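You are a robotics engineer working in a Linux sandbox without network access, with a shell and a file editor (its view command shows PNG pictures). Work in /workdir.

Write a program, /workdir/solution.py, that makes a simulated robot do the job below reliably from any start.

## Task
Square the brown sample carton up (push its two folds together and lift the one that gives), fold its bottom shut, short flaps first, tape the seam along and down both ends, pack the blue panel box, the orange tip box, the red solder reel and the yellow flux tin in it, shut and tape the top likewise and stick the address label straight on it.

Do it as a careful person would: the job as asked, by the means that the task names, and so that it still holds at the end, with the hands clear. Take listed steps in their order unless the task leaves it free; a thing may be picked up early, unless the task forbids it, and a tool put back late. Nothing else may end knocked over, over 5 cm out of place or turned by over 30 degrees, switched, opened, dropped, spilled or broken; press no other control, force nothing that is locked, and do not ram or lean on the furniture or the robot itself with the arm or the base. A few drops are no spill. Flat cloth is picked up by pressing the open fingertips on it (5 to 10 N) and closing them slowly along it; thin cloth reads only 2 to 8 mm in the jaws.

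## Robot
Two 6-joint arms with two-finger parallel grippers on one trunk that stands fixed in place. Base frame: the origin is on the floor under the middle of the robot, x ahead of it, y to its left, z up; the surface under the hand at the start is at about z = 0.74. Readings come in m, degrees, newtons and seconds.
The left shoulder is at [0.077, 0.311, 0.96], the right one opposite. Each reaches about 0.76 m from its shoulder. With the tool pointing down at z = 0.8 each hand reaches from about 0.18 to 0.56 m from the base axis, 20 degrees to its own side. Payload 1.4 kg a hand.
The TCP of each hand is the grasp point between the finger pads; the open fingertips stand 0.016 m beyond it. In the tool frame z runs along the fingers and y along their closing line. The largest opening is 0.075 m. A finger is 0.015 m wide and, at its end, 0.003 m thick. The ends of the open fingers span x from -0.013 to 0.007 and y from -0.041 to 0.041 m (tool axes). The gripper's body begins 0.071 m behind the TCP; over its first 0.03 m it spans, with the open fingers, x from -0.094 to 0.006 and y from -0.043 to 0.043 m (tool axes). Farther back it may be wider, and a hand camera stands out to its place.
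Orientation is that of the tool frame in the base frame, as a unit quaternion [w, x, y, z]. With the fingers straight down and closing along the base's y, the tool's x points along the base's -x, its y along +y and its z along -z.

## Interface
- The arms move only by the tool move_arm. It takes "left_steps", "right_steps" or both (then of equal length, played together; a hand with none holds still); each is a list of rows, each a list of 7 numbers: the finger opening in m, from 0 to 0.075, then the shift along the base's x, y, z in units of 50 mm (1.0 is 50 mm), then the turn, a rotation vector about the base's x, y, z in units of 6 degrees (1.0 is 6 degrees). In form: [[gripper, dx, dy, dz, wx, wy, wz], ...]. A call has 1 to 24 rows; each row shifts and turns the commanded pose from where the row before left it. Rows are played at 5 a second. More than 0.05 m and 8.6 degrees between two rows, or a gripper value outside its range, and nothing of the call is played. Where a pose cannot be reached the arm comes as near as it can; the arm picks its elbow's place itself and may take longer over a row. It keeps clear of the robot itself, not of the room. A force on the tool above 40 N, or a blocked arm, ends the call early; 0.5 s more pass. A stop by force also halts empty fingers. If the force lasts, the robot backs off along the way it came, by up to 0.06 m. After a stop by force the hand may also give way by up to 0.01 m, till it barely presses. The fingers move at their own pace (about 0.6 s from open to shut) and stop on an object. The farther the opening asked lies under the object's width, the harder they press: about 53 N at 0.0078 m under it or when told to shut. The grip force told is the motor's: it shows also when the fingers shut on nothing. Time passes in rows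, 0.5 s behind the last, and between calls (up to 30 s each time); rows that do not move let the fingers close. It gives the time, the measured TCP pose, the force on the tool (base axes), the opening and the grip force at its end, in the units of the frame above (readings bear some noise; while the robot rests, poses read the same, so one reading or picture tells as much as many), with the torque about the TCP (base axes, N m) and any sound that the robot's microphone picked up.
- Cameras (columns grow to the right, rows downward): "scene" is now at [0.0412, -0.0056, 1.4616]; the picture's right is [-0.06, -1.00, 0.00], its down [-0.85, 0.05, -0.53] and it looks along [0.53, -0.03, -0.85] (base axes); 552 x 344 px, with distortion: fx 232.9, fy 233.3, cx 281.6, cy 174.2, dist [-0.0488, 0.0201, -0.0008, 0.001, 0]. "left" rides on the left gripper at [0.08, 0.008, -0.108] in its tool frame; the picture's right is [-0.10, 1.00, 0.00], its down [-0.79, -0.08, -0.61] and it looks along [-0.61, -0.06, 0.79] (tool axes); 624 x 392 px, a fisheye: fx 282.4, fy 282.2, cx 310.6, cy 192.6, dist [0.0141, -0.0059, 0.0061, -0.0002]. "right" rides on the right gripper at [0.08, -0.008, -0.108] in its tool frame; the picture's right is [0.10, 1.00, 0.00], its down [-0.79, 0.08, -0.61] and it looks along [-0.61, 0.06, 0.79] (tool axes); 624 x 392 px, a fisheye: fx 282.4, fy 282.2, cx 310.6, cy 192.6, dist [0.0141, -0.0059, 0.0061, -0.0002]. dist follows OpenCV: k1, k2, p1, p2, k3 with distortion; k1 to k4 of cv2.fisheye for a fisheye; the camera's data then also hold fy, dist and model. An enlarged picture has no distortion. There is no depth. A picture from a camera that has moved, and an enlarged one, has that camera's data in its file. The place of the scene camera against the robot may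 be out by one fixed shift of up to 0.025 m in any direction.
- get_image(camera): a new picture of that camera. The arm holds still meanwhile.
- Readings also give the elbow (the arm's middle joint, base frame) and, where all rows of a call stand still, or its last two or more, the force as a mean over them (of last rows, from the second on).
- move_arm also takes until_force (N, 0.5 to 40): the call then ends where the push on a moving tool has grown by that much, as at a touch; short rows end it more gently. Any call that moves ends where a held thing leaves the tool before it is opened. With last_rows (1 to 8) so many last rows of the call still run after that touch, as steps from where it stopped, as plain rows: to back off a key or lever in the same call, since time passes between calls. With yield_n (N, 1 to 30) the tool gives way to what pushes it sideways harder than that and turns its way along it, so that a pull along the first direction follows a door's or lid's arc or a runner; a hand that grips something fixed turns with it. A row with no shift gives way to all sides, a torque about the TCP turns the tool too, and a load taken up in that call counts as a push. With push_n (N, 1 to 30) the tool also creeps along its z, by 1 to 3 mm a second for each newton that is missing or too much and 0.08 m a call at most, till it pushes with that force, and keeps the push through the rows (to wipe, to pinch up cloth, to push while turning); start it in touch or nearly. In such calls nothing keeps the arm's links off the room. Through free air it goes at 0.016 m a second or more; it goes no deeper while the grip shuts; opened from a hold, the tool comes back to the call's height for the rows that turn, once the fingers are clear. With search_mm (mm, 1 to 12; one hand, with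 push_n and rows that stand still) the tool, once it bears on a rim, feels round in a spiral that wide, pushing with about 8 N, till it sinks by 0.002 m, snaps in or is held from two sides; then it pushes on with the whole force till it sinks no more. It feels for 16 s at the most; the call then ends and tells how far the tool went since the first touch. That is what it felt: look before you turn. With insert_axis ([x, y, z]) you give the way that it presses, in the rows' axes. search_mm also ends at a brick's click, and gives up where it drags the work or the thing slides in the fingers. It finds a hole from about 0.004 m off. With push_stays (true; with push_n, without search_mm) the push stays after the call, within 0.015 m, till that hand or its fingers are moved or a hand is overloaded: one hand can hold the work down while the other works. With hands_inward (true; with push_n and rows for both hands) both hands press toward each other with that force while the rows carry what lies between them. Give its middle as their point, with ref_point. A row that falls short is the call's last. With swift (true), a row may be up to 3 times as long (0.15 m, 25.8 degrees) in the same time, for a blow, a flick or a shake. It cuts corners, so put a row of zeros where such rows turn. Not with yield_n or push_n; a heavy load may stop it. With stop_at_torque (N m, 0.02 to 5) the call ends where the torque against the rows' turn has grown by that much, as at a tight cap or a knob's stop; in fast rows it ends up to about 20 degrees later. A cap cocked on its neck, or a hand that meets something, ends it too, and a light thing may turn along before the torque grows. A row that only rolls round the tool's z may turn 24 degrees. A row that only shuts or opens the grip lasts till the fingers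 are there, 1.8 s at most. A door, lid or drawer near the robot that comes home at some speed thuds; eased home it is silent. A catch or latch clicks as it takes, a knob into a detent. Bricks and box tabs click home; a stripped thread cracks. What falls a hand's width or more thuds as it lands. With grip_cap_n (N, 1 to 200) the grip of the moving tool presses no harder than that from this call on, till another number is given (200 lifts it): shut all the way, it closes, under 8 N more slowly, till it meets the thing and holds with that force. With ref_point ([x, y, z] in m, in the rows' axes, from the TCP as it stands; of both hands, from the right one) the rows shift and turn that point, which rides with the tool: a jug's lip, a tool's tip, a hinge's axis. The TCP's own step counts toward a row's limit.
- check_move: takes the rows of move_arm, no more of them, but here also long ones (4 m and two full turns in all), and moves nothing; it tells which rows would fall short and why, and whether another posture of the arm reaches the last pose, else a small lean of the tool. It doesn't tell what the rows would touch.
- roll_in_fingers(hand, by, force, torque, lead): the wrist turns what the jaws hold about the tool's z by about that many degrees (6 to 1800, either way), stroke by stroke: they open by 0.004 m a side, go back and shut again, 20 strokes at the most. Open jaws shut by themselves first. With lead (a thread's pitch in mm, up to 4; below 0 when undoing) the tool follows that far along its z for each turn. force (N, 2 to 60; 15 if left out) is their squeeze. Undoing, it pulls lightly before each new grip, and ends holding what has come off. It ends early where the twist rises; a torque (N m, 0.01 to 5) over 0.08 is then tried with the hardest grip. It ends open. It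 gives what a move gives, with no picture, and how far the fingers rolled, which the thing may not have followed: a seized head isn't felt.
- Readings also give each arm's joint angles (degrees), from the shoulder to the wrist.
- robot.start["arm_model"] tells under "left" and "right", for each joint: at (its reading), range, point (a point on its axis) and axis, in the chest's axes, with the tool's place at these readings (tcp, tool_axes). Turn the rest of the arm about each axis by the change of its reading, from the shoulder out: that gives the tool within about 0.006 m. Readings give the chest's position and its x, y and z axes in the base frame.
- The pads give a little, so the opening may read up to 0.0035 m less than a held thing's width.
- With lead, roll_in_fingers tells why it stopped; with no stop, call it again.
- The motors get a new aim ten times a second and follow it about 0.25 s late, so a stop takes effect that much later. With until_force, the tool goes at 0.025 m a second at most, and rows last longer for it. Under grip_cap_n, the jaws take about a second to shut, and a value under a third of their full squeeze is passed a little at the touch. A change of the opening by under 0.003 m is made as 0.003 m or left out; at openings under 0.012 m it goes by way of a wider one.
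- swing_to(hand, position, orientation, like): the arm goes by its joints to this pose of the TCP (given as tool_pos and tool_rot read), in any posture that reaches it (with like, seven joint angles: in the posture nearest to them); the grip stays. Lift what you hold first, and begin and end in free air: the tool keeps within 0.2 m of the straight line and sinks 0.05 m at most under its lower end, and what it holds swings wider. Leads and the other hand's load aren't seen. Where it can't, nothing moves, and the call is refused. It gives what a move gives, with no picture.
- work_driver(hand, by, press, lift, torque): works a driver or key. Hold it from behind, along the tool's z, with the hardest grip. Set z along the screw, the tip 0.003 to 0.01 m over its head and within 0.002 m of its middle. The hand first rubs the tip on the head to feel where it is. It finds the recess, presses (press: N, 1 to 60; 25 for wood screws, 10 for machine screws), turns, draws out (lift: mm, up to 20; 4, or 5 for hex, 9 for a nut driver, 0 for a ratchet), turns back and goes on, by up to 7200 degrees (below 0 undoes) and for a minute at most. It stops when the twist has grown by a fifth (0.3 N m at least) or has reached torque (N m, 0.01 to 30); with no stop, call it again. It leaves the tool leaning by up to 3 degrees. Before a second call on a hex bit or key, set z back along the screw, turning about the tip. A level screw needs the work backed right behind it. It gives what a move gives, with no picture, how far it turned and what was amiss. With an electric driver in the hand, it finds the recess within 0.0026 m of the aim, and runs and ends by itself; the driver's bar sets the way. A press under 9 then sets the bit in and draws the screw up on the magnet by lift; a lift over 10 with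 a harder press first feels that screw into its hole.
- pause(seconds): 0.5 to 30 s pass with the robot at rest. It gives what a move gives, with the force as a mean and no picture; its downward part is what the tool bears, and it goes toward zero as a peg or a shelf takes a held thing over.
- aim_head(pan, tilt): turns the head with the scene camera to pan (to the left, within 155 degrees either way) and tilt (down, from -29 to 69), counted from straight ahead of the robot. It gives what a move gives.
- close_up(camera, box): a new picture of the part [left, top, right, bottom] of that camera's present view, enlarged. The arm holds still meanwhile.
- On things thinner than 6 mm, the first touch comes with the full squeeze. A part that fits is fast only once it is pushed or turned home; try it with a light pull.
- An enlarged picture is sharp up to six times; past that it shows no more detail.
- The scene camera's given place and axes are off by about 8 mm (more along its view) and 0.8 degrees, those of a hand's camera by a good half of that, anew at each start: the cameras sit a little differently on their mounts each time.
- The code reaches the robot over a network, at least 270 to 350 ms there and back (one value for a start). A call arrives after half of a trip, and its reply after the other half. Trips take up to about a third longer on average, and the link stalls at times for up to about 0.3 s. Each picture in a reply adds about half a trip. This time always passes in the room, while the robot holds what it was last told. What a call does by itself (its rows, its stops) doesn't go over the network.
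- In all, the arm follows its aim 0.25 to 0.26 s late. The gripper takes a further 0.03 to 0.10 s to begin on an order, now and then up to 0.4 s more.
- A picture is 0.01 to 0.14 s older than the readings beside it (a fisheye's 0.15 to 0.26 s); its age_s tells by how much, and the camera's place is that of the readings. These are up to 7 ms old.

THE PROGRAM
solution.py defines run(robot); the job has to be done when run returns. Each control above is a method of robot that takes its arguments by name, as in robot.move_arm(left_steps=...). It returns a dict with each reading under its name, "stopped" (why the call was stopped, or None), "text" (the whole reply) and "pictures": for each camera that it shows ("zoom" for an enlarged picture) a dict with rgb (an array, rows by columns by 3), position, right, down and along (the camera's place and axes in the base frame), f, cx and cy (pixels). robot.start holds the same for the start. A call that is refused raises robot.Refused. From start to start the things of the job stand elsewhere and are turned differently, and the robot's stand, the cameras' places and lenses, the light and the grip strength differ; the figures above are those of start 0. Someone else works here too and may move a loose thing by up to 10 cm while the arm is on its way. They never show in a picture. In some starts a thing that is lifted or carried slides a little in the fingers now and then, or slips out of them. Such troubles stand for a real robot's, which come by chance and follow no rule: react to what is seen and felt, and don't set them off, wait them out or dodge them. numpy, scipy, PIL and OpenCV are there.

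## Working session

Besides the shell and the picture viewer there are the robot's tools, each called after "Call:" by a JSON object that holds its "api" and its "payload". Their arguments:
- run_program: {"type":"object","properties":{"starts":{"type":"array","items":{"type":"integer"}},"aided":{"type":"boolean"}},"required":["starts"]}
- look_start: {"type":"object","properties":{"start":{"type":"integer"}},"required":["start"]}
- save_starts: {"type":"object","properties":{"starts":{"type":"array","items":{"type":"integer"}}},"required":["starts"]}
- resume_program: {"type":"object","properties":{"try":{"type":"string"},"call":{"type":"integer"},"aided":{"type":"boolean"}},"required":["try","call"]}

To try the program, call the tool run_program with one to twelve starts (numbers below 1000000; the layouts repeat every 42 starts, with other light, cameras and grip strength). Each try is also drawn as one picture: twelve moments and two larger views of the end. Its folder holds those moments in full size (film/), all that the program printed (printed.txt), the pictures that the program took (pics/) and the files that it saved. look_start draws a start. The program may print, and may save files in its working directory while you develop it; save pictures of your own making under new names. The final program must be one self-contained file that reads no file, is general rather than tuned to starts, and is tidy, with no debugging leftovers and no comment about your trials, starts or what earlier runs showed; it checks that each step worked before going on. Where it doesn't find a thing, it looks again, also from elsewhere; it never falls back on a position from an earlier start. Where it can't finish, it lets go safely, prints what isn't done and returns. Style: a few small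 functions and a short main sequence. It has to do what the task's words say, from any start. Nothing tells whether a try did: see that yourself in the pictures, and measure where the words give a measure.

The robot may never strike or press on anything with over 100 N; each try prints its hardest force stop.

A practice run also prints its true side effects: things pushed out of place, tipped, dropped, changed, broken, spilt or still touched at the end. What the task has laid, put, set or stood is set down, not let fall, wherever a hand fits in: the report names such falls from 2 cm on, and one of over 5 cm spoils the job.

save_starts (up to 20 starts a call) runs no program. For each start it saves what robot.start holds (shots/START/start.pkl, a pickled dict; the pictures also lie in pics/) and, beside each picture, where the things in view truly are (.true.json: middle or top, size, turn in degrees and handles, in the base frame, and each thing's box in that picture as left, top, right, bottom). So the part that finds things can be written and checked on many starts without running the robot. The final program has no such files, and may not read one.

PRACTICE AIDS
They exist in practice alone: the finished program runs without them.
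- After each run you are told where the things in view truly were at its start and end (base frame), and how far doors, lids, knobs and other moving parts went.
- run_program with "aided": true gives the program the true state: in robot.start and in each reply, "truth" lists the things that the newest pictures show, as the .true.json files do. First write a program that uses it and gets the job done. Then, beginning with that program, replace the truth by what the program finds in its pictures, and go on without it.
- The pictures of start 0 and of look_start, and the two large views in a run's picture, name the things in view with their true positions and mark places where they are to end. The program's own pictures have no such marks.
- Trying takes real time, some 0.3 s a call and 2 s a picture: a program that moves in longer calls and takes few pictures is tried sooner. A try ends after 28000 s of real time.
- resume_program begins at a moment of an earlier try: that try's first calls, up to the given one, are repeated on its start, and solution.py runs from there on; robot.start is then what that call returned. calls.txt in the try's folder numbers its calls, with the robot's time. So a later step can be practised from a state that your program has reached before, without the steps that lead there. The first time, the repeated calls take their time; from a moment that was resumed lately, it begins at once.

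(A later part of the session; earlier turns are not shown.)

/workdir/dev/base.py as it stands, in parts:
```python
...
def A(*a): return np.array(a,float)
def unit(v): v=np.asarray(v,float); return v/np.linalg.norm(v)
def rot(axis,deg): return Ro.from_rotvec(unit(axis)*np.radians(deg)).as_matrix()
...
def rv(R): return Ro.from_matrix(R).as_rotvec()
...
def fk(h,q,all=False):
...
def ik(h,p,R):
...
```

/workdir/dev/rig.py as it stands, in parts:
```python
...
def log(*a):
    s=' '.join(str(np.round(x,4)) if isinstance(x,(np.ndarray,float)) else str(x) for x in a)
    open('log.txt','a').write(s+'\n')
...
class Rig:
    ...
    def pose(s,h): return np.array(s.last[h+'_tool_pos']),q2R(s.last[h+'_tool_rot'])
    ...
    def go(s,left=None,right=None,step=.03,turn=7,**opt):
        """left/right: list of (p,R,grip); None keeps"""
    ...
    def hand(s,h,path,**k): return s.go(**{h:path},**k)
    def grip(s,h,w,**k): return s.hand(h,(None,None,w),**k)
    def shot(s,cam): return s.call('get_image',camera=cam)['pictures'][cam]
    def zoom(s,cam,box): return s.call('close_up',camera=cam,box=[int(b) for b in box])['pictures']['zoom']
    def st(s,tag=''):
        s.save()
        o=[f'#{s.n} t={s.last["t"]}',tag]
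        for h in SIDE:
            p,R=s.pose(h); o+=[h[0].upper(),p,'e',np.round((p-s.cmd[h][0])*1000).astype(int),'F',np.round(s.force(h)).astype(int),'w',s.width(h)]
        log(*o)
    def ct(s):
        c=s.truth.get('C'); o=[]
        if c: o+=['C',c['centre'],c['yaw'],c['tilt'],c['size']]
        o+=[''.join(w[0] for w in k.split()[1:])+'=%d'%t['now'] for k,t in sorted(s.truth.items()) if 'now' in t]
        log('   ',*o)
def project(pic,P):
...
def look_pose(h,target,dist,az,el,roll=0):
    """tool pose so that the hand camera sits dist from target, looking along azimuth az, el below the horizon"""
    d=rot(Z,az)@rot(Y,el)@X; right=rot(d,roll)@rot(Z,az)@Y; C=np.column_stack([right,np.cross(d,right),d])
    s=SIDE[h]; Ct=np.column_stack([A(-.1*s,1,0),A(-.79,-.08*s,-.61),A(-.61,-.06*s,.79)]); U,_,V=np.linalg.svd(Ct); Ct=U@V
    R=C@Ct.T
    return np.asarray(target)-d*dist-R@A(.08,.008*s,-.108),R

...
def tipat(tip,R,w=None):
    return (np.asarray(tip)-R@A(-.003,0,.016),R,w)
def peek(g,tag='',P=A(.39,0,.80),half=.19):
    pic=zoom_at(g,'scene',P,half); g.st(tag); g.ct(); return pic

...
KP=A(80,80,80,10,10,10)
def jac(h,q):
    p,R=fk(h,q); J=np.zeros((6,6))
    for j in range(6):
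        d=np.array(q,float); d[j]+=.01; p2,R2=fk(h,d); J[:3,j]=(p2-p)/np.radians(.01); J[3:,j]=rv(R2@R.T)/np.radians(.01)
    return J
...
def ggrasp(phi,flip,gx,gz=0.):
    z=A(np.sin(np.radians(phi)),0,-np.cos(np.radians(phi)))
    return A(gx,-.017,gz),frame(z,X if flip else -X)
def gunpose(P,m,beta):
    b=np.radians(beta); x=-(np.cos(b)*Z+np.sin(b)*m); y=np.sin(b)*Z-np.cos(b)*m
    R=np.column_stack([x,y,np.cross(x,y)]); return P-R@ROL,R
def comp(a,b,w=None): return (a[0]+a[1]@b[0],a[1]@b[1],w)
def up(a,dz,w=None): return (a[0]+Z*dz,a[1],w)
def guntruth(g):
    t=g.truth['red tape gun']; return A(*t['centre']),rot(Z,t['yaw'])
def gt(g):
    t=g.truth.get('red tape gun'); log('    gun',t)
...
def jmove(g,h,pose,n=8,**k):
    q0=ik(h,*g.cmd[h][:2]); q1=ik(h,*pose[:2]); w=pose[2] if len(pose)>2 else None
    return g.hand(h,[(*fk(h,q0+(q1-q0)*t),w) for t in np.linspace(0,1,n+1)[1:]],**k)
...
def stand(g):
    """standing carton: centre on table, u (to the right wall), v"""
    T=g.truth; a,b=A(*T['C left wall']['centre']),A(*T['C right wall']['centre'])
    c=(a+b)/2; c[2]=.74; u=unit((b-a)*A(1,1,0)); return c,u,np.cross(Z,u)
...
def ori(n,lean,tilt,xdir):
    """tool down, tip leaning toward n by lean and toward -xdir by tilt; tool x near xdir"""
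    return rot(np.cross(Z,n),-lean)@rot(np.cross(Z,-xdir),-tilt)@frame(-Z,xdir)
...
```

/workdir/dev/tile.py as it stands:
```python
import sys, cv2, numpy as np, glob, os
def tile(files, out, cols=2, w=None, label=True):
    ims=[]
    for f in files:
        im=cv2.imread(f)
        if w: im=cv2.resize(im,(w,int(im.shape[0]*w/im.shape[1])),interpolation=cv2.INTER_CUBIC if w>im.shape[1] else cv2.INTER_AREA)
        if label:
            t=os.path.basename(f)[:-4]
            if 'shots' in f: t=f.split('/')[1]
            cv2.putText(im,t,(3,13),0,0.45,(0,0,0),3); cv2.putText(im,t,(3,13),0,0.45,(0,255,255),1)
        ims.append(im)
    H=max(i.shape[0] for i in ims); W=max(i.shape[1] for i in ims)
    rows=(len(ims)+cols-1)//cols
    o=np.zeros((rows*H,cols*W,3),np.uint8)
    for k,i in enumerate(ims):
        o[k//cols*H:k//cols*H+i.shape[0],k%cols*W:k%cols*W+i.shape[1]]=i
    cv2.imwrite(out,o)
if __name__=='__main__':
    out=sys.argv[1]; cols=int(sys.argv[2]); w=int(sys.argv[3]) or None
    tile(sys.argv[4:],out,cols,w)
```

```bash
cd /workdir; cat >> dev/rig.py <<'EOF'
def holdp(c,u,zh,a,s=-.085,r=.056,dz=0,tilt=42):
    t=np.radians(a); v=np.cross(Z,u)
    return tipat(A(*c[:2],zh+dz+r*np.cos(t)+.003*np.sin(t))+s*u,ori(v,0,tilt,-u),min(.075,2*(.0765-r*np.sin(t)+.003*np.cos(t))))
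def getgun(g):
    G=guntruth(g); k=ggrasp(20,0,-.085,-.002); a=comp(G,k)
    jmove(g,'right',up(a,.25,.06)); g.hand('right',up(a,0)); g.grip('right',0)
    c=G[0]+G[1]@A(.037,.0075,0)
    def turned(d): R=rot(Z,d); return c+R@(G[0]-c),R@G[1]
    g.hand('right',[up(comp(turned(d),k),.004) for d in (15,30,45,55)],turn=4)
    g.grip('right',.06); g.hand('right',up(g.cmd['right'],.12)); peek(g,'t',A(.42,-.3,.78),.16)
    G=guntruth(g); k=ggrasp(10,1,-.05,-.004); a=comp(G,k)
    jmove(g,'right',up(a,.12,.06)); g.hand('right',up(a,0)); g.grip('right',0); g.st('grip'); g.mem['k']=k; g.mem['G']=G
    g.hand('right',up(a,.2),step=.015)
EOF
cat > /tmp/t.py <<'EOF'
exec(open('/workdir/dev/base.py').read()); exec(open('/workdir/dev/rig.py').read())
c=A(.385,-.016,.74); u=rot(Z,-44)@X; m=-u; k=ggrasp(10,1,-.05,-.004)
for top in (.9145,.843):
 for s,dz,b in [(-.15,.05,0),(-.15,-.05,0),(-.1225,-.05,-5),(-.1225,.012,0),(0,.012,0),(.06,.012,0),(.1225,.012,40),(.1225,-.05,45),(.1225,-.05,20),(.16,-.05,20)]:
    p=comp(gunpose(A(*c[:2],top+dz)+s*m,m,b),k); print(s,dz,b,p[0],np.round(ik('right',*p[:2])))
for a in (45,90): print(ik('left',*holdp(c,u,.9125,a)[:2]),holdp(c,u,.9125,a)[2])
EOF
python3 /tmp/t.py; python3 dev/tile.py view/a.png 3 460 runs/019_start0/pics/0{29,34,39}_zoom.png
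```

```text
-0.15 0.05 0 [ 0.5194 -0.1402  1.1555] [ 8.  2. 97.  3. 52. -8.]
-0.15 -0.05 0 [ 0.5194 -0.1402  1.0555] [  8.   5. 117. -19.  52.  -8.]
-0.1225 -0.05 -5 [ 0.5115 -0.1326  1.0519] [  8.   5. 118. -20.  52.  -3.]
-0.1225 0.012 0 [ 0.4996 -0.1211  1.1175] [ 11.  -1. 109.  -6.  56.  -7.]
0 0.012 0 [ 0.4115 -0.036   1.1175] [ 32. -13. 120.  -7.  76.  -2.]
0.06 0.012 0 [0.3684 0.0056 1.1175] [ 44. -15. 121.  -7.  88.  -0.]
0.1225 0.012 40 [0.2295 0.1397 1.094 ] [ 86.   5. 112. -16. 136. -33.]
0.1225 -0.05 45 [0.2193 0.1496 1.0229] [ 88.  14. 121. -34. 138. -37.]
0.1225 -0.05 20 [0.275  0.0958 1.0553] [ 74.  -4. 127. -23. 121. -15.]
0.16 -0.05 20 [0.248  0.1219 1.0553] [ 79.   1. 123. -22. 126. -13.]
-0.15 0.05 0 [ 0.5194 -0.1402  1.084 ] [  8.   3. 112. -13.  52.  -8.]
-0.15 -0.05 0 [ 0.5194 -0.1402  0.984 ] [  8.  12. 127. -36.  52.  -8.]
-0.1225 -0.05 -5 [ 0.5115 -0.1326  0.9804] [  8.  12. 128. -37.  52.  -3.]
-0.1225 0.012 0 [ 0.4996 -0.1211  1.046 ] [ 11.   2. 123. -23.  56.  -7.]
0 0.012 0 [ 0.4115 -0.036   1.046 ] [ 32.  -9. 134. -24.  76.  -2.]
0.06 0.012 0 [0.3684 0.0056 1.046 ] [ 44. -11. 135. -24.  88.  -0.]
0.1225 0.012 40 [0.2295 0.1397 1.0225] [ 86.  11. 123. -33. 136. -33.]
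0.1225 -0.05 45 [0.2193 0.1496 0.9514] [ 88.  24. 127. -50. 138. -37.]
0.1225 -0.05 20 [0.275  0.0958 0.9838] [ 74.   5. 137. -41. 121. -15.]
0.16 -0.05 20 [0.248  0.1219 0.9838] [ 79.   9. 133. -40. 126. -13.]
[ 44.3203  -8.759  123.6747  23.0847  90.2143   0.238 ] 0.075
[ 44.3203  -6.2483 130.6771  13.5716  90.2143   0.238 ] 0.040999999999999995
```

View /workdir/view/a.png

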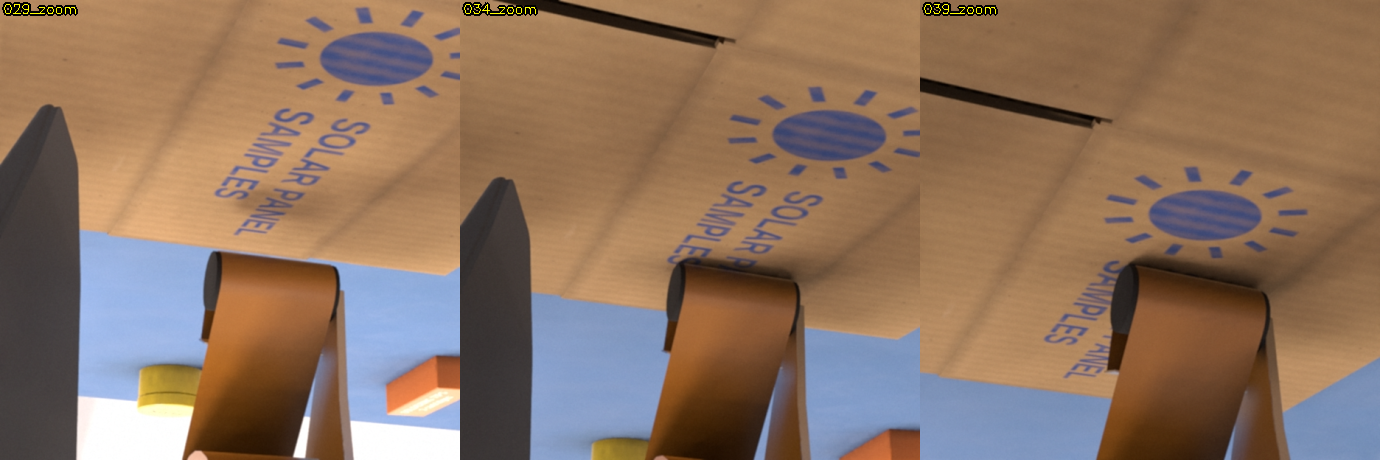

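```bash
cd /workdir; cat >> dev/rig.py <<'EOF'
TIP=A(-.003,0,.016)
FRIC=A(1,1,1,.15,.15,.15)
def jat(h,q,at):
    J=jac(h,q); J[:3]+=np.cross(J[3:].T,fk(h,q)[1]@at).T; return J
def servo(g,ways,tol=.004,cap=14,reps=3,gain=.8,fresh=False,verbose=True,**opt):
    """ways: list of {hand: (p,R,w[,at,F])}: the point at is held to its path, except along F, where it presses"""
    B=g.mem.setdefault('bias',{})
    if fresh: B.clear()
    for w in ways:
        w={h:(*x,TIP,0*Z) if len(x)==3 else x for h,x in w.items()}
        q={h:ik(h,*w[h][:2]) for h in w}; J={h:jat(h,q[h],w[h][3]) for h in w}
        for i in range(reps):
            if not g.go(**{h:(*fk(h,q[h]+B.get(h,0)+np.degrees(J[h][:3].T@w[h][4]/KP)),w[h][2]) for h in w},**{'step':.012,**opt}): log('STOP',g.last['stopped'])
            err={}; full=False; out=[]
            for h,(p,R,_,at,F) in w.items():
                pm,Rm=g.pose(h); e=np.r_[p+R@at-pm-Rm@at,rv(R@Rm.T)]; raw=e[:3].copy()
                K=np.linalg.inv(J[h]@np.diag(1/KP)@J[h].T)
                if F.any():
                    n=np.r_[unit(F),0,0,0]; e-=n*(n@K@e)/(n@K@n); err[h]=raw-unit(F)*(raw@unit(F))
                else: err[h]=raw
                b=B.get(h,0)+gain*np.degrees(np.linalg.solve(J[h],e))
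                f=np.linalg.lstsq(J[h][:3].T/FRIC[:,None],KP*np.radians(b)/FRIC,rcond=None)[0]
                B[h]=b*min(1,cap/max(np.linalg.norm(f),1e-6)); full|=np.linalg.norm(f)>cap
                out+=[h[0],np.round(-raw*1000).astype(int),np.round(f+F,1)]
            if max(map(np.linalg.norm,err.values()))<tol: break
        if verbose: log('  sv',g.n,i+1,*out)
    return not full
def gunway(k,P,m,b,F=0*Z):
    p,R,_=comp(gunpose(P,m,b),k); return (p,R,0,R.T@(P-p),F)
EOF
cat > dev/e16.py <<'EOF'
def run(robot):
    g=Rig(robot); P=A(.39,-.02,.88); zh=.9125
    c,u,v=stand(g) if 'C left wall' in g.truth else (A(.385,-.016,.74),rot(Z,-44)@X,rot(Z,46)@X)
    getgun(g); k=g.mem['k']; m=-u; top=A(*c[:2],zh+.002); g.mem['c']=c,u
    jmove(g,'right',gunway(k,top+.2*u+.03*Z,m,0)[:3],turn=5)
    g.go(left=[holdp(c,u,zh,45,dz=.08),holdp(c,u,zh,45,dz=.01)])
    servo(g,[{'left':holdp(c,u,zh,a)} for a in (45,55,65,75,85)]+[{'left':(*holdp(c,u,zh,90),TIP,-5*Z)}],fresh=True,cap=20); peek(g,'held',P,.2)
    W=lambda s,z,F=0*Z,b=0: {'right':gunway(k,top+s*m+z*Z,m,b,F)}
    servo(g,[W(-.17,-.02),W(-.14,-.05),W(-.13,-.05)]); peek(g,'near',P,.2); gt(g)
    servo(g,[W(-.124,-.05,4*m)]); peek(g,'touch',P,.2); gt(g)
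    servo(g,[W(-.124,z,4*m) for z in (-.035,-.02,-.005)]); peek(g,'up',P,.2); gt(g)
    servo(g,[W(-.12,.009,3*m-3*Z)]+[W(s,.0125,-6*Z) for s in (-.105,-.08,-.05,-.02)]); peek(g,'along',P,.2); gt(g)
EOF
dev/state 30 161; dev/mk dev/_state.py dev/e16.py
```

```text
11:10:27
```

Call:
{"api": "resume_program", "payload": {"try": "030_start0", "call": 161, "aided": true}}

```text
start 0: the program crashed; ended at 333 s after 0 calls; force stops 0; side effects: none; picture: runs/031_start0/film.png
truly, at the start (base frame, m): brown sample carton middle [0.383, 0.045, 0.742], turned -84.0 degrees; blue panel box middle [0.605, 0.133, 0.759], turned -42.0 degrees; brown sample carton inside top [0.341, 0.041, 0.818], turned -84.0 degrees; orange tip box middle [0.675, -0.425, 0.752], turned 100.0 degrees; red solder reel middle [0.546, 0.259, 0.756], turned 84.0 degrees; yellow flux tin middle [0.498, -0.507, 0.755], turned 174.0 degrees; address label middle [0.324, 0.3, 0.815], turned -103.0 degrees; label feeder middle [0.356, 0.293, 0.777], turned -103.0 degrees; red tape gun middle [0.419, -0.306, 0.769], turned 10.0 degrees; brown sample carton right bottom flap middle [0.32, -0.148, 0.744], turned to -0.0 degrees (shut 90.0, open 0.0); brown sample carton back bottom flap middle [0.313, -0.113, 0.751], turned to 0.0 degrees (shut 90.0, open 0.0); brown sample carton right wall middle [0.402, -0.139, 0.744], turned to 2.0 degrees (shut 90.0, open 0.0)
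truly, at the end (base frame, m): brown sample carton middle [0.329, -0.07, 0.864], turned -44.0 degrees; blue panel box middle [0.605, 0.133, 0.759], turned -42.0 degrees; orange tip box middle [0.675, -0.425, 0.752], turned 100.0 degrees; red solder reel middle [0.546, 0.259, 0.756], turned 84.0 degrees; yellow flux tin middle [0.498, -0.507, 0.755], turned 174.0 degrees; address label middle [0.324, 0.3, 0.815], turned -103.0 degrees; brown sample carton front bottom flap middle [0.35, -0.048, 0.935], turned to 53.3 degrees (shut 90.0, open 0.0); brown sample carton back bottom flap middle [0.418, 0.016, 0.935], turned to 53.3 degrees (shut 90.0, open 0.0); brown sample carton back wall middle [0.439, 0.038, 0.864], turned to 91.9 degrees (shut 90.0, open 0.0); brown sample carton left bottom flap middle [0.33, 0.034, 0.908], turned to 89.9 degrees (shut 90.0, open 0.0); brown sample carton right bottom flap middle [0.438, -0.066, 0.909], turned to 88.5 degrees (shut 90.0, open 0.0); brown sample carton left wall middle [0.304, 0.062, 0.864], turned to 88.1 degrees (shut 90.0, open 0.0); brown sample carton right wall middle [0.465, -0.094, 0.864], turned to 88.1 degrees (shut 90.0, open 0.0); brown sample carton front top flap middle [0.329, -0.07, 0.778], turned to 0.3 degrees (shut 90.0, open 0.0); brown sample carton back top flap middle [0.439, 0.037, 0.778], turned to 1.0 degrees (shut 90.0, open 0.0); brown sample carton left top flap middle [0.304, 0.062, 0.782], turned to 0.0 degrees (shut 90.0, open 0.0)
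truly, parts that move: brown sample carton right bottom flap turns from 90 (shut) to 0 (open) degrees: -0 at the start, -0 to 90 on the way, 88.5 at the end; brown sample carton back bottom flap turns from 90 (shut) to 0 (open) degrees: 0 at the start, -0.1 to 90.3 on the way, 53.3 at the end; brown sample carton right wall turns from 90 (shut) to 0 (open) degrees: 2 at the start, 2 to 88.1 on the way, 88.1 at the end; brown sample carton front bottom flap turns from 90 (shut) to 0 (open) degrees: 0.1 at the start, 0.1 to 90.3 on the way, 53.3 at the end; brown sample carton back wall turns from 90 (shut) to 0 (open) degrees: 92.5 at the start, 91.9 to 92.6 on the way, 91.9 at the end; brown sample carton left bottom flap turns from 90 (shut) to 0 (open) degrees: 89.9 at the start, 89.8 to 90 on the way, 89.9 at the end; brown sample carton left wall turns from 90 (shut) to 0 (open) degrees: 87.5 at the start, 87.4 to 88.1 on the way, 88.1 at the end; brown sample carton front top flap turns from 90 (shut) to 0 (open) degrees: 0.4 at the start, -1 to 0.6 on the way, 0.3 at the end
Traceback (most recent call last):
  File "solution.py", line 328, in run
    getgun(g); k=g.mem['k']; m=-u; top=A(*c[:2],zh+.002); g.mem['c']=c,u
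    ~~~~~~^^^
  File "solution.py", line 286, in getgun
    G=guntruth(g); k=ggrasp(20,0,-.085,-.002); a=comp(G,k)
  File "solution.py", line 176, in guntruth
    t=g.truth['red tape gun']; return A(*t['centre']),rot(Z,t['yaw'])
      ~~~~~~~^^^^^^^^^^^^^^^^
KeyError: 'red tape gun'
```

```bash
cd /workdir; cat $(dev/last)/log.txt; dev/v 3 500
```

```text
cat: /workdir/runs/031_start0/log.txt: No such file or directory
```

View /workdir/view/a.png

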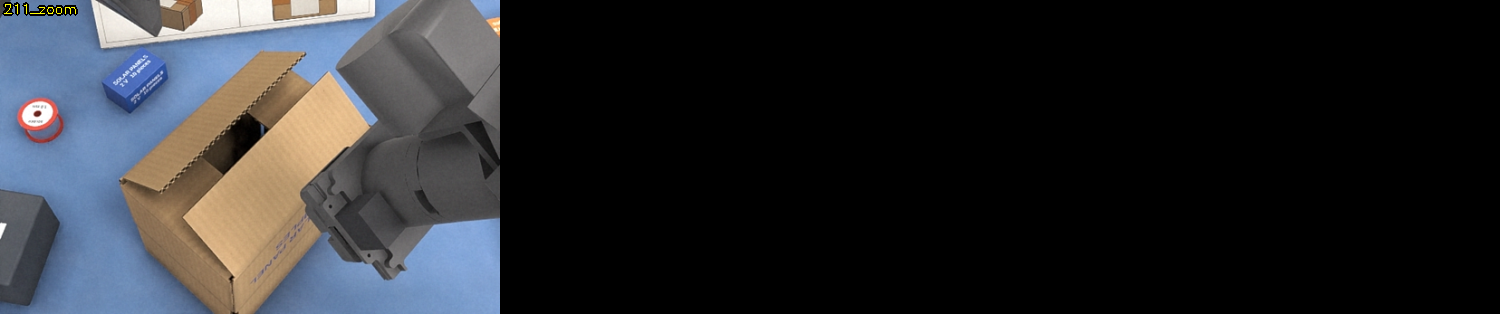

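```bash
cd /workdir; sed -i "s/^def getgun(g):/def getgun(g,G=(A(.419,-.306,.769),rot(Z,10))):/; s/    G=guntruth(g); k=ggrasp(20,0,-.085,-.002); a=comp(G,k)/    k=ggrasp(20,0,-.085,-.002); a=comp(G,k)/; s/g.hand('right',up(g.cmd\['right'\],.12)); peek(g,'t',A(.42,-.3,.78),.16)/g.hand('right',up(g.cmd['right'],.12)); peek(g,'t',A(.42,-.3,.78),.16)/" dev/rig.py; dev/mk dev/_state.py dev/e16.py
```

```text
11:12:09
```

Call:
{"api": "resume_program", "payload": {"try": "030_start0", "call": 161, "aided": true}}

```text
start 0: the program ran to its end; ended at 426 s after 57 calls; force stops 0; side effects: so carton back bottom is still touched; so carton front bottom is still touched; so gun is still touched; picture: runs/032_start0/film.png
truly, at the start (base frame, m): brown sample carton middle [0.383, 0.045, 0.742], turned -84.0 degrees; blue panel box middle [0.605, 0.133, 0.759], turned -42.0 degrees; brown sample carton inside top [0.341, 0.041, 0.818], turned -84.0 degrees; orange tip box middle [0.675, -0.425, 0.752], turned 100.0 degrees; red solder reel middle [0.546, 0.259, 0.756], turned 84.0 degrees; yellow flux tin middle [0.498, -0.507, 0.755], turned 174.0 degrees; address label middle [0.324, 0.3, 0.815], turned -103.0 degrees; label feeder middle [0.356, 0.293, 0.777], turned -103.0 degrees; red tape gun middle [0.419, -0.306, 0.769], turned 10.0 degrees; brown sample carton right bottom flap middle [0.32, -0.148, 0.744], turned to -0.0 degrees (shut 90.0, open 0.0); brown sample carton back bottom flap middle [0.313, -0.113, 0.751], turned to 0.0 degrees (shut 90.0, open 0.0); brown sample carton right wall middle [0.402, -0.139, 0.744], turned to 2.0 degrees (shut 90.0, open 0.0)
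truly, at the end (base frame, m): brown sample carton middle [0.33, -0.069, 0.864], turned -44.0 degrees; blue panel box middle [0.605, 0.133, 0.759], turned -42.0 degrees; brown sample carton inside top [0.384, -0.014, 0.906], turned -44.0 degrees; orange tip box middle [0.675, -0.425, 0.752], turned 100.0 degrees; red solder reel middle [0.546, 0.259, 0.756], turned 84.0 degrees; yellow flux tin middle [0.498, -0.507, 0.755], turned 174.0 degrees; address label middle [0.324, 0.3, 0.815], turned -103.0 degrees; brown sample carton left bottom flap middle [0.332, 0.035, 0.908], turned to 90.0 degrees (shut 90.0, open 0.0); brown sample carton left wall middle [0.305, 0.062, 0.864], turned to 88.0 degrees (shut 90.0, open 0.0); red tape gun middle [0.433, -0.064, 1.065], turned 94.0 degrees; brown sample carton front bottom flap middle [0.357, -0.042, 0.912], turned to 90.3 degrees (shut 90.0, open 0.0); brown sample carton back bottom flap middle [0.414, 0.01, 0.912], turned to 90.2 degrees (shut 90.0, open 0.0); brown sample carton back wall middle [0.441, 0.038, 0.864], turned to 92.0 degrees (shut 90.0, open 0.0); brown sample carton left top flap middle [0.305, 0.062, 0.781], turned to 0.0 degrees (shut 90.0, open 0.0); brown sample carton right bottom flap middle [0.439, -0.066, 0.908], turned to 90.2 degrees (shut 90.0, open 0.0); brown sample carton front top flap middle [0.331, -0.069, 0.778], turned to 0.8 degrees (shut 90.0, open 0.0)
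truly, parts that move: brown sample carton right bottom flap turns from 90 (shut) to 0 (open) degrees: -0 at the start, -0 to 90.2 on the way, 90.2 at the end; brown sample carton back bottom flap turns from 90 (shut) to 0 (open) degrees: 0 at the start, 0 to 90.2 on the way, 90.2 at the end; brown sample carton right wall turns from 90 (shut) to 0 (open) degrees: 2 at the start, 2 to 88.1 on the way, 88.1 at the end; brown sample carton front bottom flap turns from 90 (shut) to 0 (open) degrees: 53.3 at the start, 53.3 to 90.3 on the way, 90.3 at the end; brown sample carton back wall turns from 90 (shut) to 0 (open) degrees: 91.9 at the start, 91.8 to 92.1 on the way, 92 at the end; brown sample carton left bottom flap turns from 90 (shut) to 0 (open) degrees: 89.9 at the start, 89.8 to 90 on the way, 90 at the end; brown sample carton left wall turns from 90 (shut) to 0 (open) degrees: 88.1 at the start, 87.9 to 88.2 on the way, 88 at the end; brown sample carton front top flap turns from 90 (shut) to 0 (open) degrees: 0.3 at the start, 0.3 to 0.8 on the way, 0.8 at the end
```

```bash
cd /workdir; cat $(dev/last)/log.txt; dev/v 3 500
```

```text
#168 t=349.8 t L [0.4532 0.0713 1.0367] e [-3  0  2] F [-2  0 -1] w 0.0 R [ 0.423  -0.4126  0.8857] e [-2  1 -5] F [-1  0 -1] w 0.0596
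    C [0.329, -0.07, 0.864] -44.0 90 [0.22, 0.096, 0.004] bbf=53 btf=1 bw=91 fbf=53 lbf=89 ltf=0 lw=88 rbf=88 rw=88
#172 t=361.6 grip L [0.4534 0.0714 1.0367] e [-3  1  2] F [0 0 0] w 0.0 R [ 0.4912 -0.409   0.7643] e [ 0 -1 -1] F [-2  1  0] w 0.0218
  sv 177 1 l [-2  1  3] [ 1.2 -1.2 -1.9]
  sv 180 3 l [ 3 -3  3] [ 1.2 -1.2 -4.6]
  sv 183 3 l [ 3 -2  4] [ 0.7 -0.9 -6.1]
  sv 186 3 l [ 2 -2  3] [ 0.9 -1.5 -8.8]
  sv 189 3 l [ 1 -3  3] [  1.2  -1.7 -10.8]
  sv 190 1 l [ 0 -1  4] [  1.4  -1.6 -16. ]
#191 t=394.3 held L [0.3143 0.0514 0.9293] e [ 45 -47  62] F [-1  1 16] w 0.0411 R [ 0.5506 -0.1804  1.0966] e [ -4  -5 -39] F [ 1  0 -4] w 0.0218
    C [0.33, -0.069, 0.864] -44.0 90 [0.22, 0.096, 0.004] bbf=89 bw=92 fbf=90 ftf=0 lbf=90 ltf=0 lw=87 rbf=90
  sv 194 3 r [-3  1 -3] [0.2 0.  4.7]
  sv 195 1 r [-1  1  0] [ 0.2 -0.1  4.7]
  sv 198 3 r [ 4 -3  1] [-0.7  0.1  4.9]
#199 t=404.2 near L [0.3141 0.0511 0.9297] e [ 45 -47  62] F [-2  2 16] w 0.0411 R [ 0.5061 -0.1284  1.0572] e [ -2  -9 -38] F [ 0 -1 -5] w 0.0218
    C [0.33, -0.069, 0.864] -44.0 90 [0.22, 0.096, 0.004] bbf=89 bw=92 fbf=90 ftf=0 lbf=90 ltf=0 lw=88 rbf=90
    gun {'name': 'red tape gun', 'centre': [0.513, -0.145, 1.001], 'size': [0.307, 0.125, 0.058], 'yaw': 89.0, 'tilt': 92, 'foot_top_z': [0.845, 1.158], 'handles': [[0.501, -0.137, 1.095]]}
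  sv 200 1 r [ 4 -4  3] [-3.2  3.7  4.2]
#201 t=406.4 touch L [0.314  0.0511 0.9297] e [ 45 -47  62] F [-2  1 17] w 0.0411 R [ 0.503  -0.126   1.0584] e [ 24 -31 -18] F [ 9 -4 -3] w 0.0218
    C [0.33, -0.069, 0.864] -44.0 90 [0.22, 0.096, 0.004] bbf=90 bw=92 fbf=90 ftf=0 lbf=90 ltf=0 lw=88 rbf=90
    gun {'name': 'red tape gun', 'centre': [0.512, -0.144, 1.002], 'size': [0.307, 0.125, 0.058], 'yaw': 82.0, 'tilt': 92, 'foot_top_z': [0.846, 1.158], 'handles': [[0.499, -0.137, 1.096]]}
  ! 202 ['heard: rip']
  sv 203 2 r [ 3 -4 -2] [-4.1  3.4  5.4]
  ! 204 ['heard: rip']
  sv 204 1 r [ 4 -4  0] [-4.1  3.9  5.4]
  ! 205 ['heard: rip']
  sv 205 1 r [ 3 -2  0] [-4.5  3.9  5.7]
#206 t=411.7 up L [0.3133 0.0525 0.9294] e [ 44 -46  62] F [-2  2 18] w 0.0411 R [ 0.5015 -0.123   1.1004] e [ 30 -34 -25] F [ 1 -5 -7] w 0.0218
    C [0.329, -0.068, 0.865] -44.0 90 [0.22, 0.096, 0.004] bbf=90 bw=92 fbf=90 ftf=0 lbf=90 ltf=0 lw=88 rbf=90
    gun {'name': 'red tape gun', 'centre': [0.511, -0.142, 1.045], 'size': [0.307, 0.125, 0.058], 'yaw': 74.0, 'tilt': 92, 'foot_top_z': [0.889, 1.2], 'handles': [[0.497, -0.134, 1.138]]}
  sv 209 3 r [ 2 -2  0] [-4.6  4.1  5.3]
  ! 210 ['heard: rip']
  ! 211 ['heard: rip']
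  ! 212 ['heard: rip']
  sv 212 3 r [-3  4  2] [ 0.7 -0.4  1. ]
  sv 215 3 r [1 0 3] [-0.7 -0.6  1.7]
  ! 216 ['heard: rip']
  sv 216 1 r [0 1 3] [-0.8 -0.8  1.6]
  ! 217 ['heard: rip']
  sv 217 1 r [0 1 4] [-1.1 -1.3  1.9]
#218 t=425.3 along L [0.314  0.0511 0.9299] e [ 45 -47  62] F [-2  2 16] w 0.0414 R [ 0.4256 -0.0495  1.1218] e [ 1 -3 -4] F [2 0 1] w 0.0218
    C [0.33, -0.069, 0.864] -44.0 90 [0.22, 0.096, 0.004] bbf=90 bw=92 fbf=90 ftf=0 lbf=90 ltf=0 lw=88 rbf=90
    gun {'name': 'red tape gun', 'centre': [0.433, -0.064, 1.065], 'size': [0.307, 0.125, 0.058], 'yaw': 94.0, 'tilt': 92, 'foot_top_z': [0.908, 1.222], 'handles': [[0.421, -0.058, 1.159]]}
```

View /workdir/view/a.png

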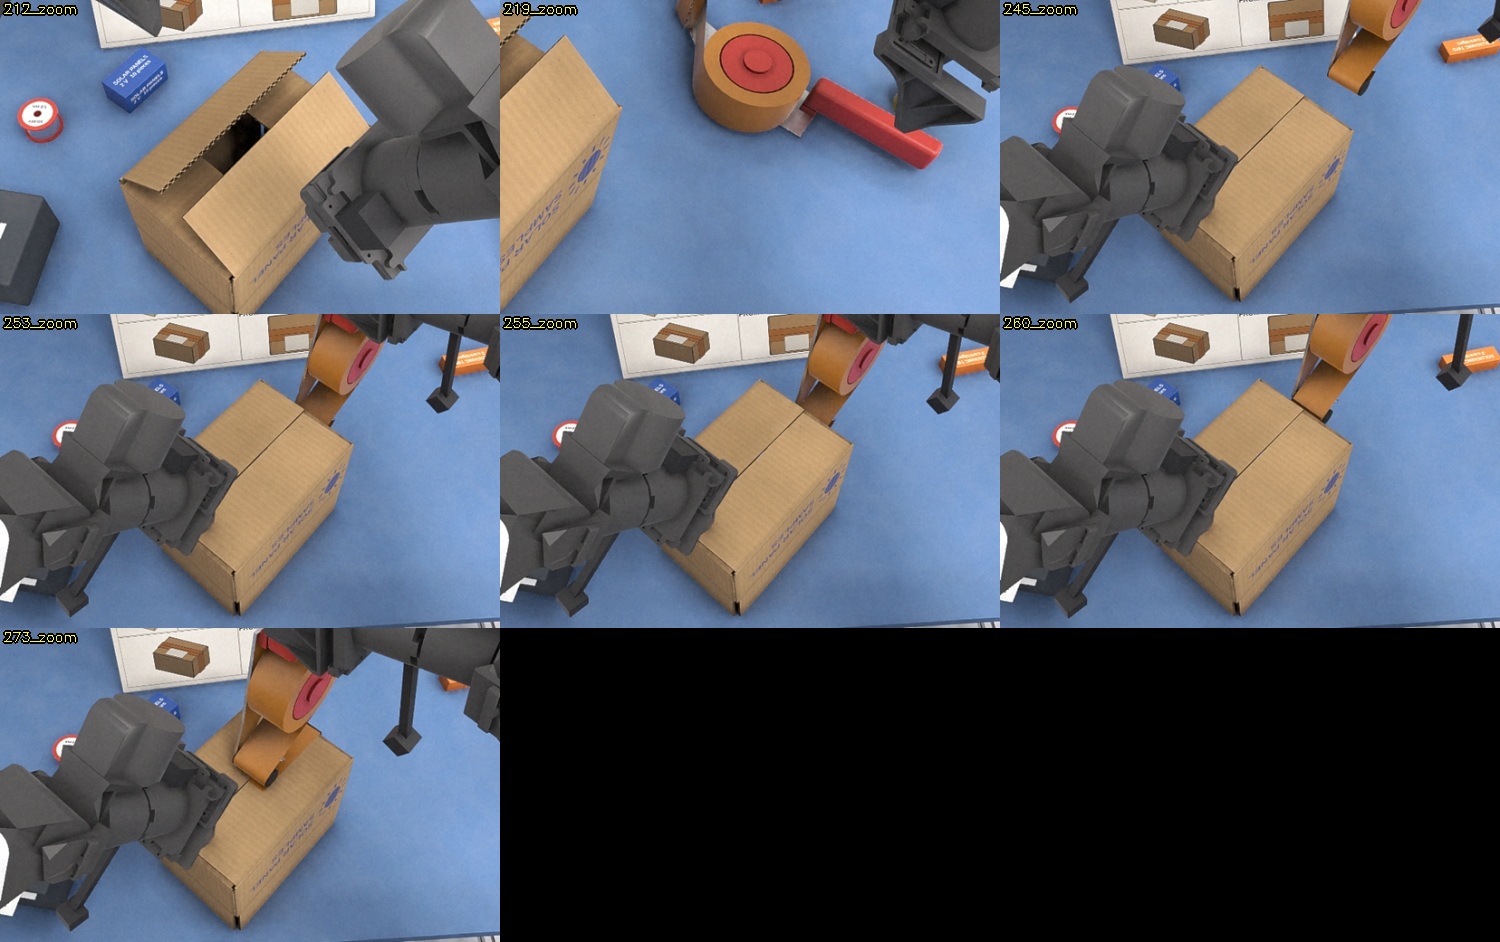

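```bash
cd /workdir; cat > dev/e17.py <<'EOF'
def run(robot):
    g=Rig(robot); P=A(.37,0,.89); zh=.9125
    c,u=g.mem['c']; k=g.mem['k']; m=-u; top=A(*c[:2],zh+.002); v=np.cross(Z,u)
    W=lambda s,z,F=0*Z,b=0: {'right':gunway(k,top+s*m+z*Z,m,b,F)}
    servo(g,[W(s,.0125,-6*Z) for s in (0,.025)])
    g.go(left=holdp(c,u,zh,90,dz=.005),step=.01); g.go(left=holdp(c,u,zh,90,dz=.05,s=-.11))
    T=top+.11*m-.02*Z
    jmove(g,'left',(*look_pose('left',T,.24,-95,28),.075)); peek(g,'free',P,.17)
    ref=g.shot('left')
    def see(tag): 
        q=project(ref,T); g.zoom('left',[q[0]-110,q[1]-70,q[0]+110,q[1]+70]); g.st(tag); g.ct()
    servo(g,[W(s,.0125,-6*Z,b) for s,b in ((.05,10),(.08,25),(.10,38))]); see('end')
    servo(g,[W(.11,.0125,-4*Z,45),W(.12,.01,b=48),W(.126,0,b=50)]); see('corner')
    servo(g,[W(.126,z,b=50) for z in (-.015,-.03,-.05)]); see('down'); peek(g,'down',P,.17)
    for b in (40,30,20,10):
        servo(g,[W(.126,-.05,b=b)],reps=2); see('b%d'%b)
    peek(g,'cut',P,.17)
    servo(g,[W(.16,-.05,b=10)],reps=1); see('away')
EOF
dev/state 32 218; dev/mk dev/_state.py dev/e17.py; python3 - <<'EOF'
exec(open('/workdir/dev/base.py').read()); exec(open('/workdir/dev/rig.py').read())
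T=A(.305,.062,.895)
for az,el,d in ((-95,28,.24),(-70,30,.24),(-80,35,.22),(-60,30,.22)): print(look_pose('left',T,d,az,el)[0],ik('left',*look_pose('left',T,d,az,el)))
EOF
```

```text
11:15:02
[0.3131 0.1558 0.9424] [ 24.0494   1.052  111.5541  59.0395  67.0665 -63.5459]
[0.2733 0.1488 0.9456] [ 31.4488 -10.1956 121.5334  50.8781  76.2708 -30.6853]
[0.2926 0.1322 0.942 ] [ 34.076   -0.1214 112.5118  55.3915  77.6145 -38.8836]
[0.2674 0.127  0.9356] [ 37.0769  -9.5411 123.5835  45.25    81.4525 -15.6508]
```

```bash
cd /workdir; sed -i "s/look_pose('left',T,.24,-95,28)/look_pose('left',T,.38,-92,22)/; s/q\[0\]-110,q\[1\]-70,q\[0\]+110,q\[1\]+70/q[0]-80,q[1]-60,q[0]+80,q[1]+50/" dev/e17.py; dev/mk dev/_state.py dev/e17.py; python3 - <<'EOF'
exec(open('/workdir/dev/base.py').read()); exec(open('/workdir/dev/rig.py').read())
T=A(.305,.062,.895)
for az,el,d in ((-92,22,.38),): print(look_pose('left',T,d,az,el)[0],ik('left',*look_pose('left',T,d,az,el)))
EOF
```

```text
11:15:12
[0.3129 0.2903 0.9847] [ -7.9701  -0.6919 104.4495  82.0715  60.1825 -95.8184]
```

Call:
{"api": "resume_program", "payload": {"try": "032_start0", "call": 218, "aided": true}}

```text
start 0: the program ran to its end; ended at 476 s after 42 calls; force stops 0; side effects: so gun is still touched; picture: runs/033_start0/film.png
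truly, at the start (base frame, m): brown sample carton middle [0.383, 0.045, 0.742], turned -84.0 degrees; blue panel box middle [0.605, 0.133, 0.759], turned -42.0 degrees; brown sample carton inside top [0.341, 0.041, 0.818], turned -84.0 degrees; orange tip box middle [0.675, -0.425, 0.752], turned 100.0 degrees; red solder reel middle [0.546, 0.259, 0.756], turned 84.0 degrees; yellow flux tin middle [0.498, -0.507, 0.755], turned 174.0 degrees; address label middle [0.324, 0.3, 0.815], turned -103.0 degrees; label feeder middle [0.356, 0.293, 0.777], turned -103.0 degrees; red tape gun middle [0.419, -0.306, 0.769], turned 10.0 degrees; brown sample carton right bottom flap middle [0.32, -0.148, 0.744], turned to -0.0 degrees (shut 90.0, open 0.0); brown sample carton back bottom flap middle [0.313, -0.113, 0.751], turned to 0.0 degrees (shut 90.0, open 0.0); brown sample carton right wall middle [0.402, -0.139, 0.744], turned to 2.0 degrees (shut 90.0, open 0.0)
truly, at the end (base frame, m): brown sample carton middle [0.364, -0.101, 0.864], turned -42.0 degrees; blue panel box middle [0.605, 0.133, 0.759], turned -42.0 degrees; brown sample carton inside top [0.415, -0.044, 0.906], turned -42.0 degrees; orange tip box middle [0.675, -0.425, 0.752], turned 100.0 degrees; red solder reel middle [0.546, 0.259, 0.756], turned 84.0 degrees; yellow flux tin middle [0.498, -0.507, 0.755], turned 174.0 degrees; address label middle [0.324, 0.3, 0.815], turned -103.0 degrees; red tape gun middle [0.29, 0.074, 0.996], turned -40.0 degrees; brown sample carton left bottom flap middle [0.361, 0.002, 0.908], turned to 90.0 degrees (shut 90.0, open 0.0); brown sample carton left wall middle [0.334, 0.029, 0.864], turned to 88.0 degrees (shut 90.0, open 0.0); label feeder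 middle [0.356, 0.293, 0.777], turned -103.0 degrees; brown sample carton front bottom flap middle [0.39, -0.073, 0.912], turned to 90.3 degrees (shut 90.0, open 0.0); brown sample carton back bottom flap middle [0.445, -0.019, 0.912], turned to 90.0 degrees (shut 90.0, open 0.0); brown sample carton left top flap middle [0.334, 0.029, 0.782], turned to 0.0 degrees (shut 90.0, open 0.0); brown sample carton back wall middle [0.47, 0.01, 0.864], turned to 92.0 degrees (shut 90.0, open 0.0); brown sample carton back top flap middle [0.47, 0.009, 0.778], turned to 1.2 degrees (shut 90.0, open 0.0)
truly, parts that move: brown sample carton right bottom flap turns from 90 (shut) to 0 (open) degrees: -0 at the start, -0 to 90.2 on the way, 90 at the end; brown sample carton back bottom flap turns from 90 (shut) to 0 (open) degrees: 0 at the start, 0 to 90.2 on the way, 90 at the end; brown sample carton right wall turns from 90 (shut) to 0 (open) degrees: 2 at the start, 2 to 88.1 on the way, 88 at the end; brown sample carton front bottom flap turns from 90 (shut) to 0 (open) degrees: 53.3 at the start, 53.3 to 90.3 on the way, 90.3 at the end; brown sample carton back wall turns from 90 (shut) to 0 (open) degrees: 91.9 at the start, 91.8 to 92.1 on the way, 92 at the end; brown sample carton left bottom flap turns from 90 (shut) to 0 (open) degrees: 89.9 at the start, 89.8 to 90 on the way, 90 at the end; brown sample carton left wall turns from 90 (shut) to 0 (open) degrees: 88.1 at the start, 87.9 to 88.2 on the way, 88 at the end; brown sample carton front top flap turns from 90 (shut) to 0 (open) degrees: 0.3 at the start, 0.3 to 0.8 on the way, 0.7 at the end
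```

```bash
cd /workdir; cat $(dev/last)/log.txt | cut -c1-200; dev/v 4 400 zoom
```

```text
  ! 219 ['heard: rip']
  sv 219 1 r [-1  1  4] [-1.3 -1.4  2. ]
  ! 220 ['heard: rip']
  sv 220 1 r [0 1 5] [-1.6 -1.6  2.3]
#224 t=435.6 free L [0.3101 0.2903 0.9854] e [-3  1  1] F [-2 -2 -1] w 0.0751 R [ 0.3923 -0.0176  1.1227] e [ 1 -2 -1] F [1 0 0] w 0.0218
    C [0.33, -0.069, 0.864] -44.0 90 [0.22, 0.096, 0.004] bbf=90 bw=92 fbf=90 lbf=90 lw=88 rbf=90 rw=88
  ! 226 ['heard: rip']
  sv 228 3 r [-4  6  7] [-0.5 -1.3  0.5]
  ! 229 ['heard: rip']
  sv 231 3 r [3 3 9] [-1.9 -0.3 -0.7]
  ! 232 ['heard: rip']
  sv 232 1 r [1 4 9] [-0.6  0.9 -2.6]
#233 t=447.6 end L [0.3104 0.2903 0.9856] e [-3  1  1] F [ 0 -1  0] w 0.0751 R [0.25   0.1203 1.108 ] e [ 5 -9  9] F [ 0 -4  2] w 0.0218
    C [0.33, -0.069, 0.864] -44.0 90 [0.22, 0.096, 0.004] bbf=90 btf=1 bw=92 fbf=90 lbf=90 ltf=0 lw=88 rbf=90
  sv 236 3 r [ -4   2 -11] [0.6 0.6 3.3]
  sv 239 3 r [1 2 2] [0.2 0.4 2.3]
  sv 240 1 r [ 0  1 -1] [-0.1  0.5  2.8]
#241 t=456.6 corner L [0.3105 0.2904 0.9857] e [-3  2  1] F [0 0 0] w 0.0751 R [0.2061 0.1627 1.061 ] e [ -3  -2 -26] F [ 0 -6 -5] w 0.0218
    C [0.34, -0.079, 0.864] -43.0 90 [0.22, 0.096, 0.004] bbf=90 btf=1 bw=92 fbf=90 lbf=90 ltf=0 lw=88 rbf=90
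  sv 242 1 r [0 1 2] [0.3 0.7 2.8]
  sv 243 1 r [0 1 0] [0.5 0.6 2.6]
  sv 244 1 r [0 1 0] [0.7 0.7 2.6]
#245 t=461.1 down L [0.3106 0.2904 0.9857] e [-3  2  1] F [-1  0 -1] w 0.0751 R [0.2067 0.1626 1.0124] e [ -3  -2 -23] F [ 0  1 -4] w 0.0218
    C [0.34, -0.079, 0.864] -43.0 90 [0.22, 0.096, 0.004] bbf=90 btf=1 bw=92 fbf=90 lbf=90 ltf=0 lw=88 rbf=90
#246 t=461.1 down L [0.3106 0.2904 0.9857] e [-3  2  1] F [-1  0 -1] w 0.0751 R [0.2067 0.1626 1.0124] e [ -3  -2 -23] F [ 0  1 -4] w 0.0218
    C [0.34, -0.079, 0.864] -43.0 90 [0.22, 0.096, 0.004] bbf=90 btf=1 bw=92 fbf=90 lbf=90 ltf=0 lw=88 rbf=90
  sv 248 2 r [ 0 -3 -2] [-0.   0.5  3. ]
#249 t=464.7 b40 L [0.3106 0.2904 0.9858] e [-3  2  2] F [-1  0 -1] w 0.0751 R [0.2266 0.1414 1.0289] e [ -4  -3 -30] F [-1 -2 -5] w 0.0218
    C [0.34, -0.079, 0.864] -43.0 90 [0.22, 0.096, 0.004] bbf=90 bw=92 fbf=90 ftf=0 lbf=90 ltf=0 lw=88 rbf=90
  sv 251 2 r [-1 -3  0] [-0.1  0.3  3.3]
#252 t=467.7 b30 L [0.3107 0.2904 0.9857] e [-3  2  1] F [ 0  0 -1] w 0.0751 R [0.2483 0.1193 1.0456] e [ -5  -4 -33] F [ 0  0 -4] w 0.0218
    C [0.34, -0.08, 0.864] -43.0 90 [0.22, 0.096, 0.004] bbf=90 bw=92 fbf=90 ftf=0 lbf=90 ltf=0 lw=88 rbf=90
  sv 253 1 r [-1  1  3] [-0.1 -0.   3.3]
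#254 t=469.8 b20 L [0.3107 0.2904 0.9857] e [-3  2  1] F [0 0 0] w 0.0751 R [0.2709 0.0994 1.0583] e [ -6  -2 -31] F [ 0  2 -3] w 0.0218
    C [0.344, -0.084, 0.864] -43.0 90 [0.22, 0.096, 0.004] bbf=90 btf=1 bw=92 fbf=90 lbf=90 ltf=0 lw=88 rbf=90
  sv 256 2 r [-2 -4 -1] [0.3 0.2 3. ]
#257 t=472.9 b10 L [0.3107 0.2905 0.9857] e [-3  2  1] F [ 0  0 -1] w 0.0751 R [0.2951 0.0731 1.0571] e [ -8  -5 -34] F [ 0  0 -4] w 0.0218
    C [0.364, -0.101, 0.864] -42.0 90 [0.22, 0.096, 0.004] bbf=90 bw=92 fbf=90 ftf=0 lbf=90 ltf=0 lw=88 rbf=90
#258 t=472.9 cut L [0.3107 0.2905 0.9857] e [-3  2  1] F [ 0  0 -1] w 0.0751 R [0.2951 0.0731 1.0571] e [ -8  -5 -34] F [ 0  0 -4] w 0.0218
    C [0.364, -0.101, 0.864] -42.0 90 [0.22, 0.096, 0.004] bbf=90 bw=92 fbf=90 ftf=0 lbf=90 ltf=0 lw=88 rbf=90
  ! 259 ['heard: snap']
  sv 259 1 r [ 1 -7 -6] [0.4 0.3 3.4]
#260 t=475.4 away L [0.3107 0.2905 0.9857] e [-3  2  1] F [ 0 -1 -1] w 0.0751 R [0.2737 0.0949 1.0527] e [ -5  -9 -38] F [ 0 -2 -5] w 0.0218
    C [0.364, -0.101, 0.864] -42.0 90 [0.22, 0.096, 0.004] bbf=90 btf=1 bw=92 fbf=90 lbf=90 ltf=0 lw=88 rbf=90
```

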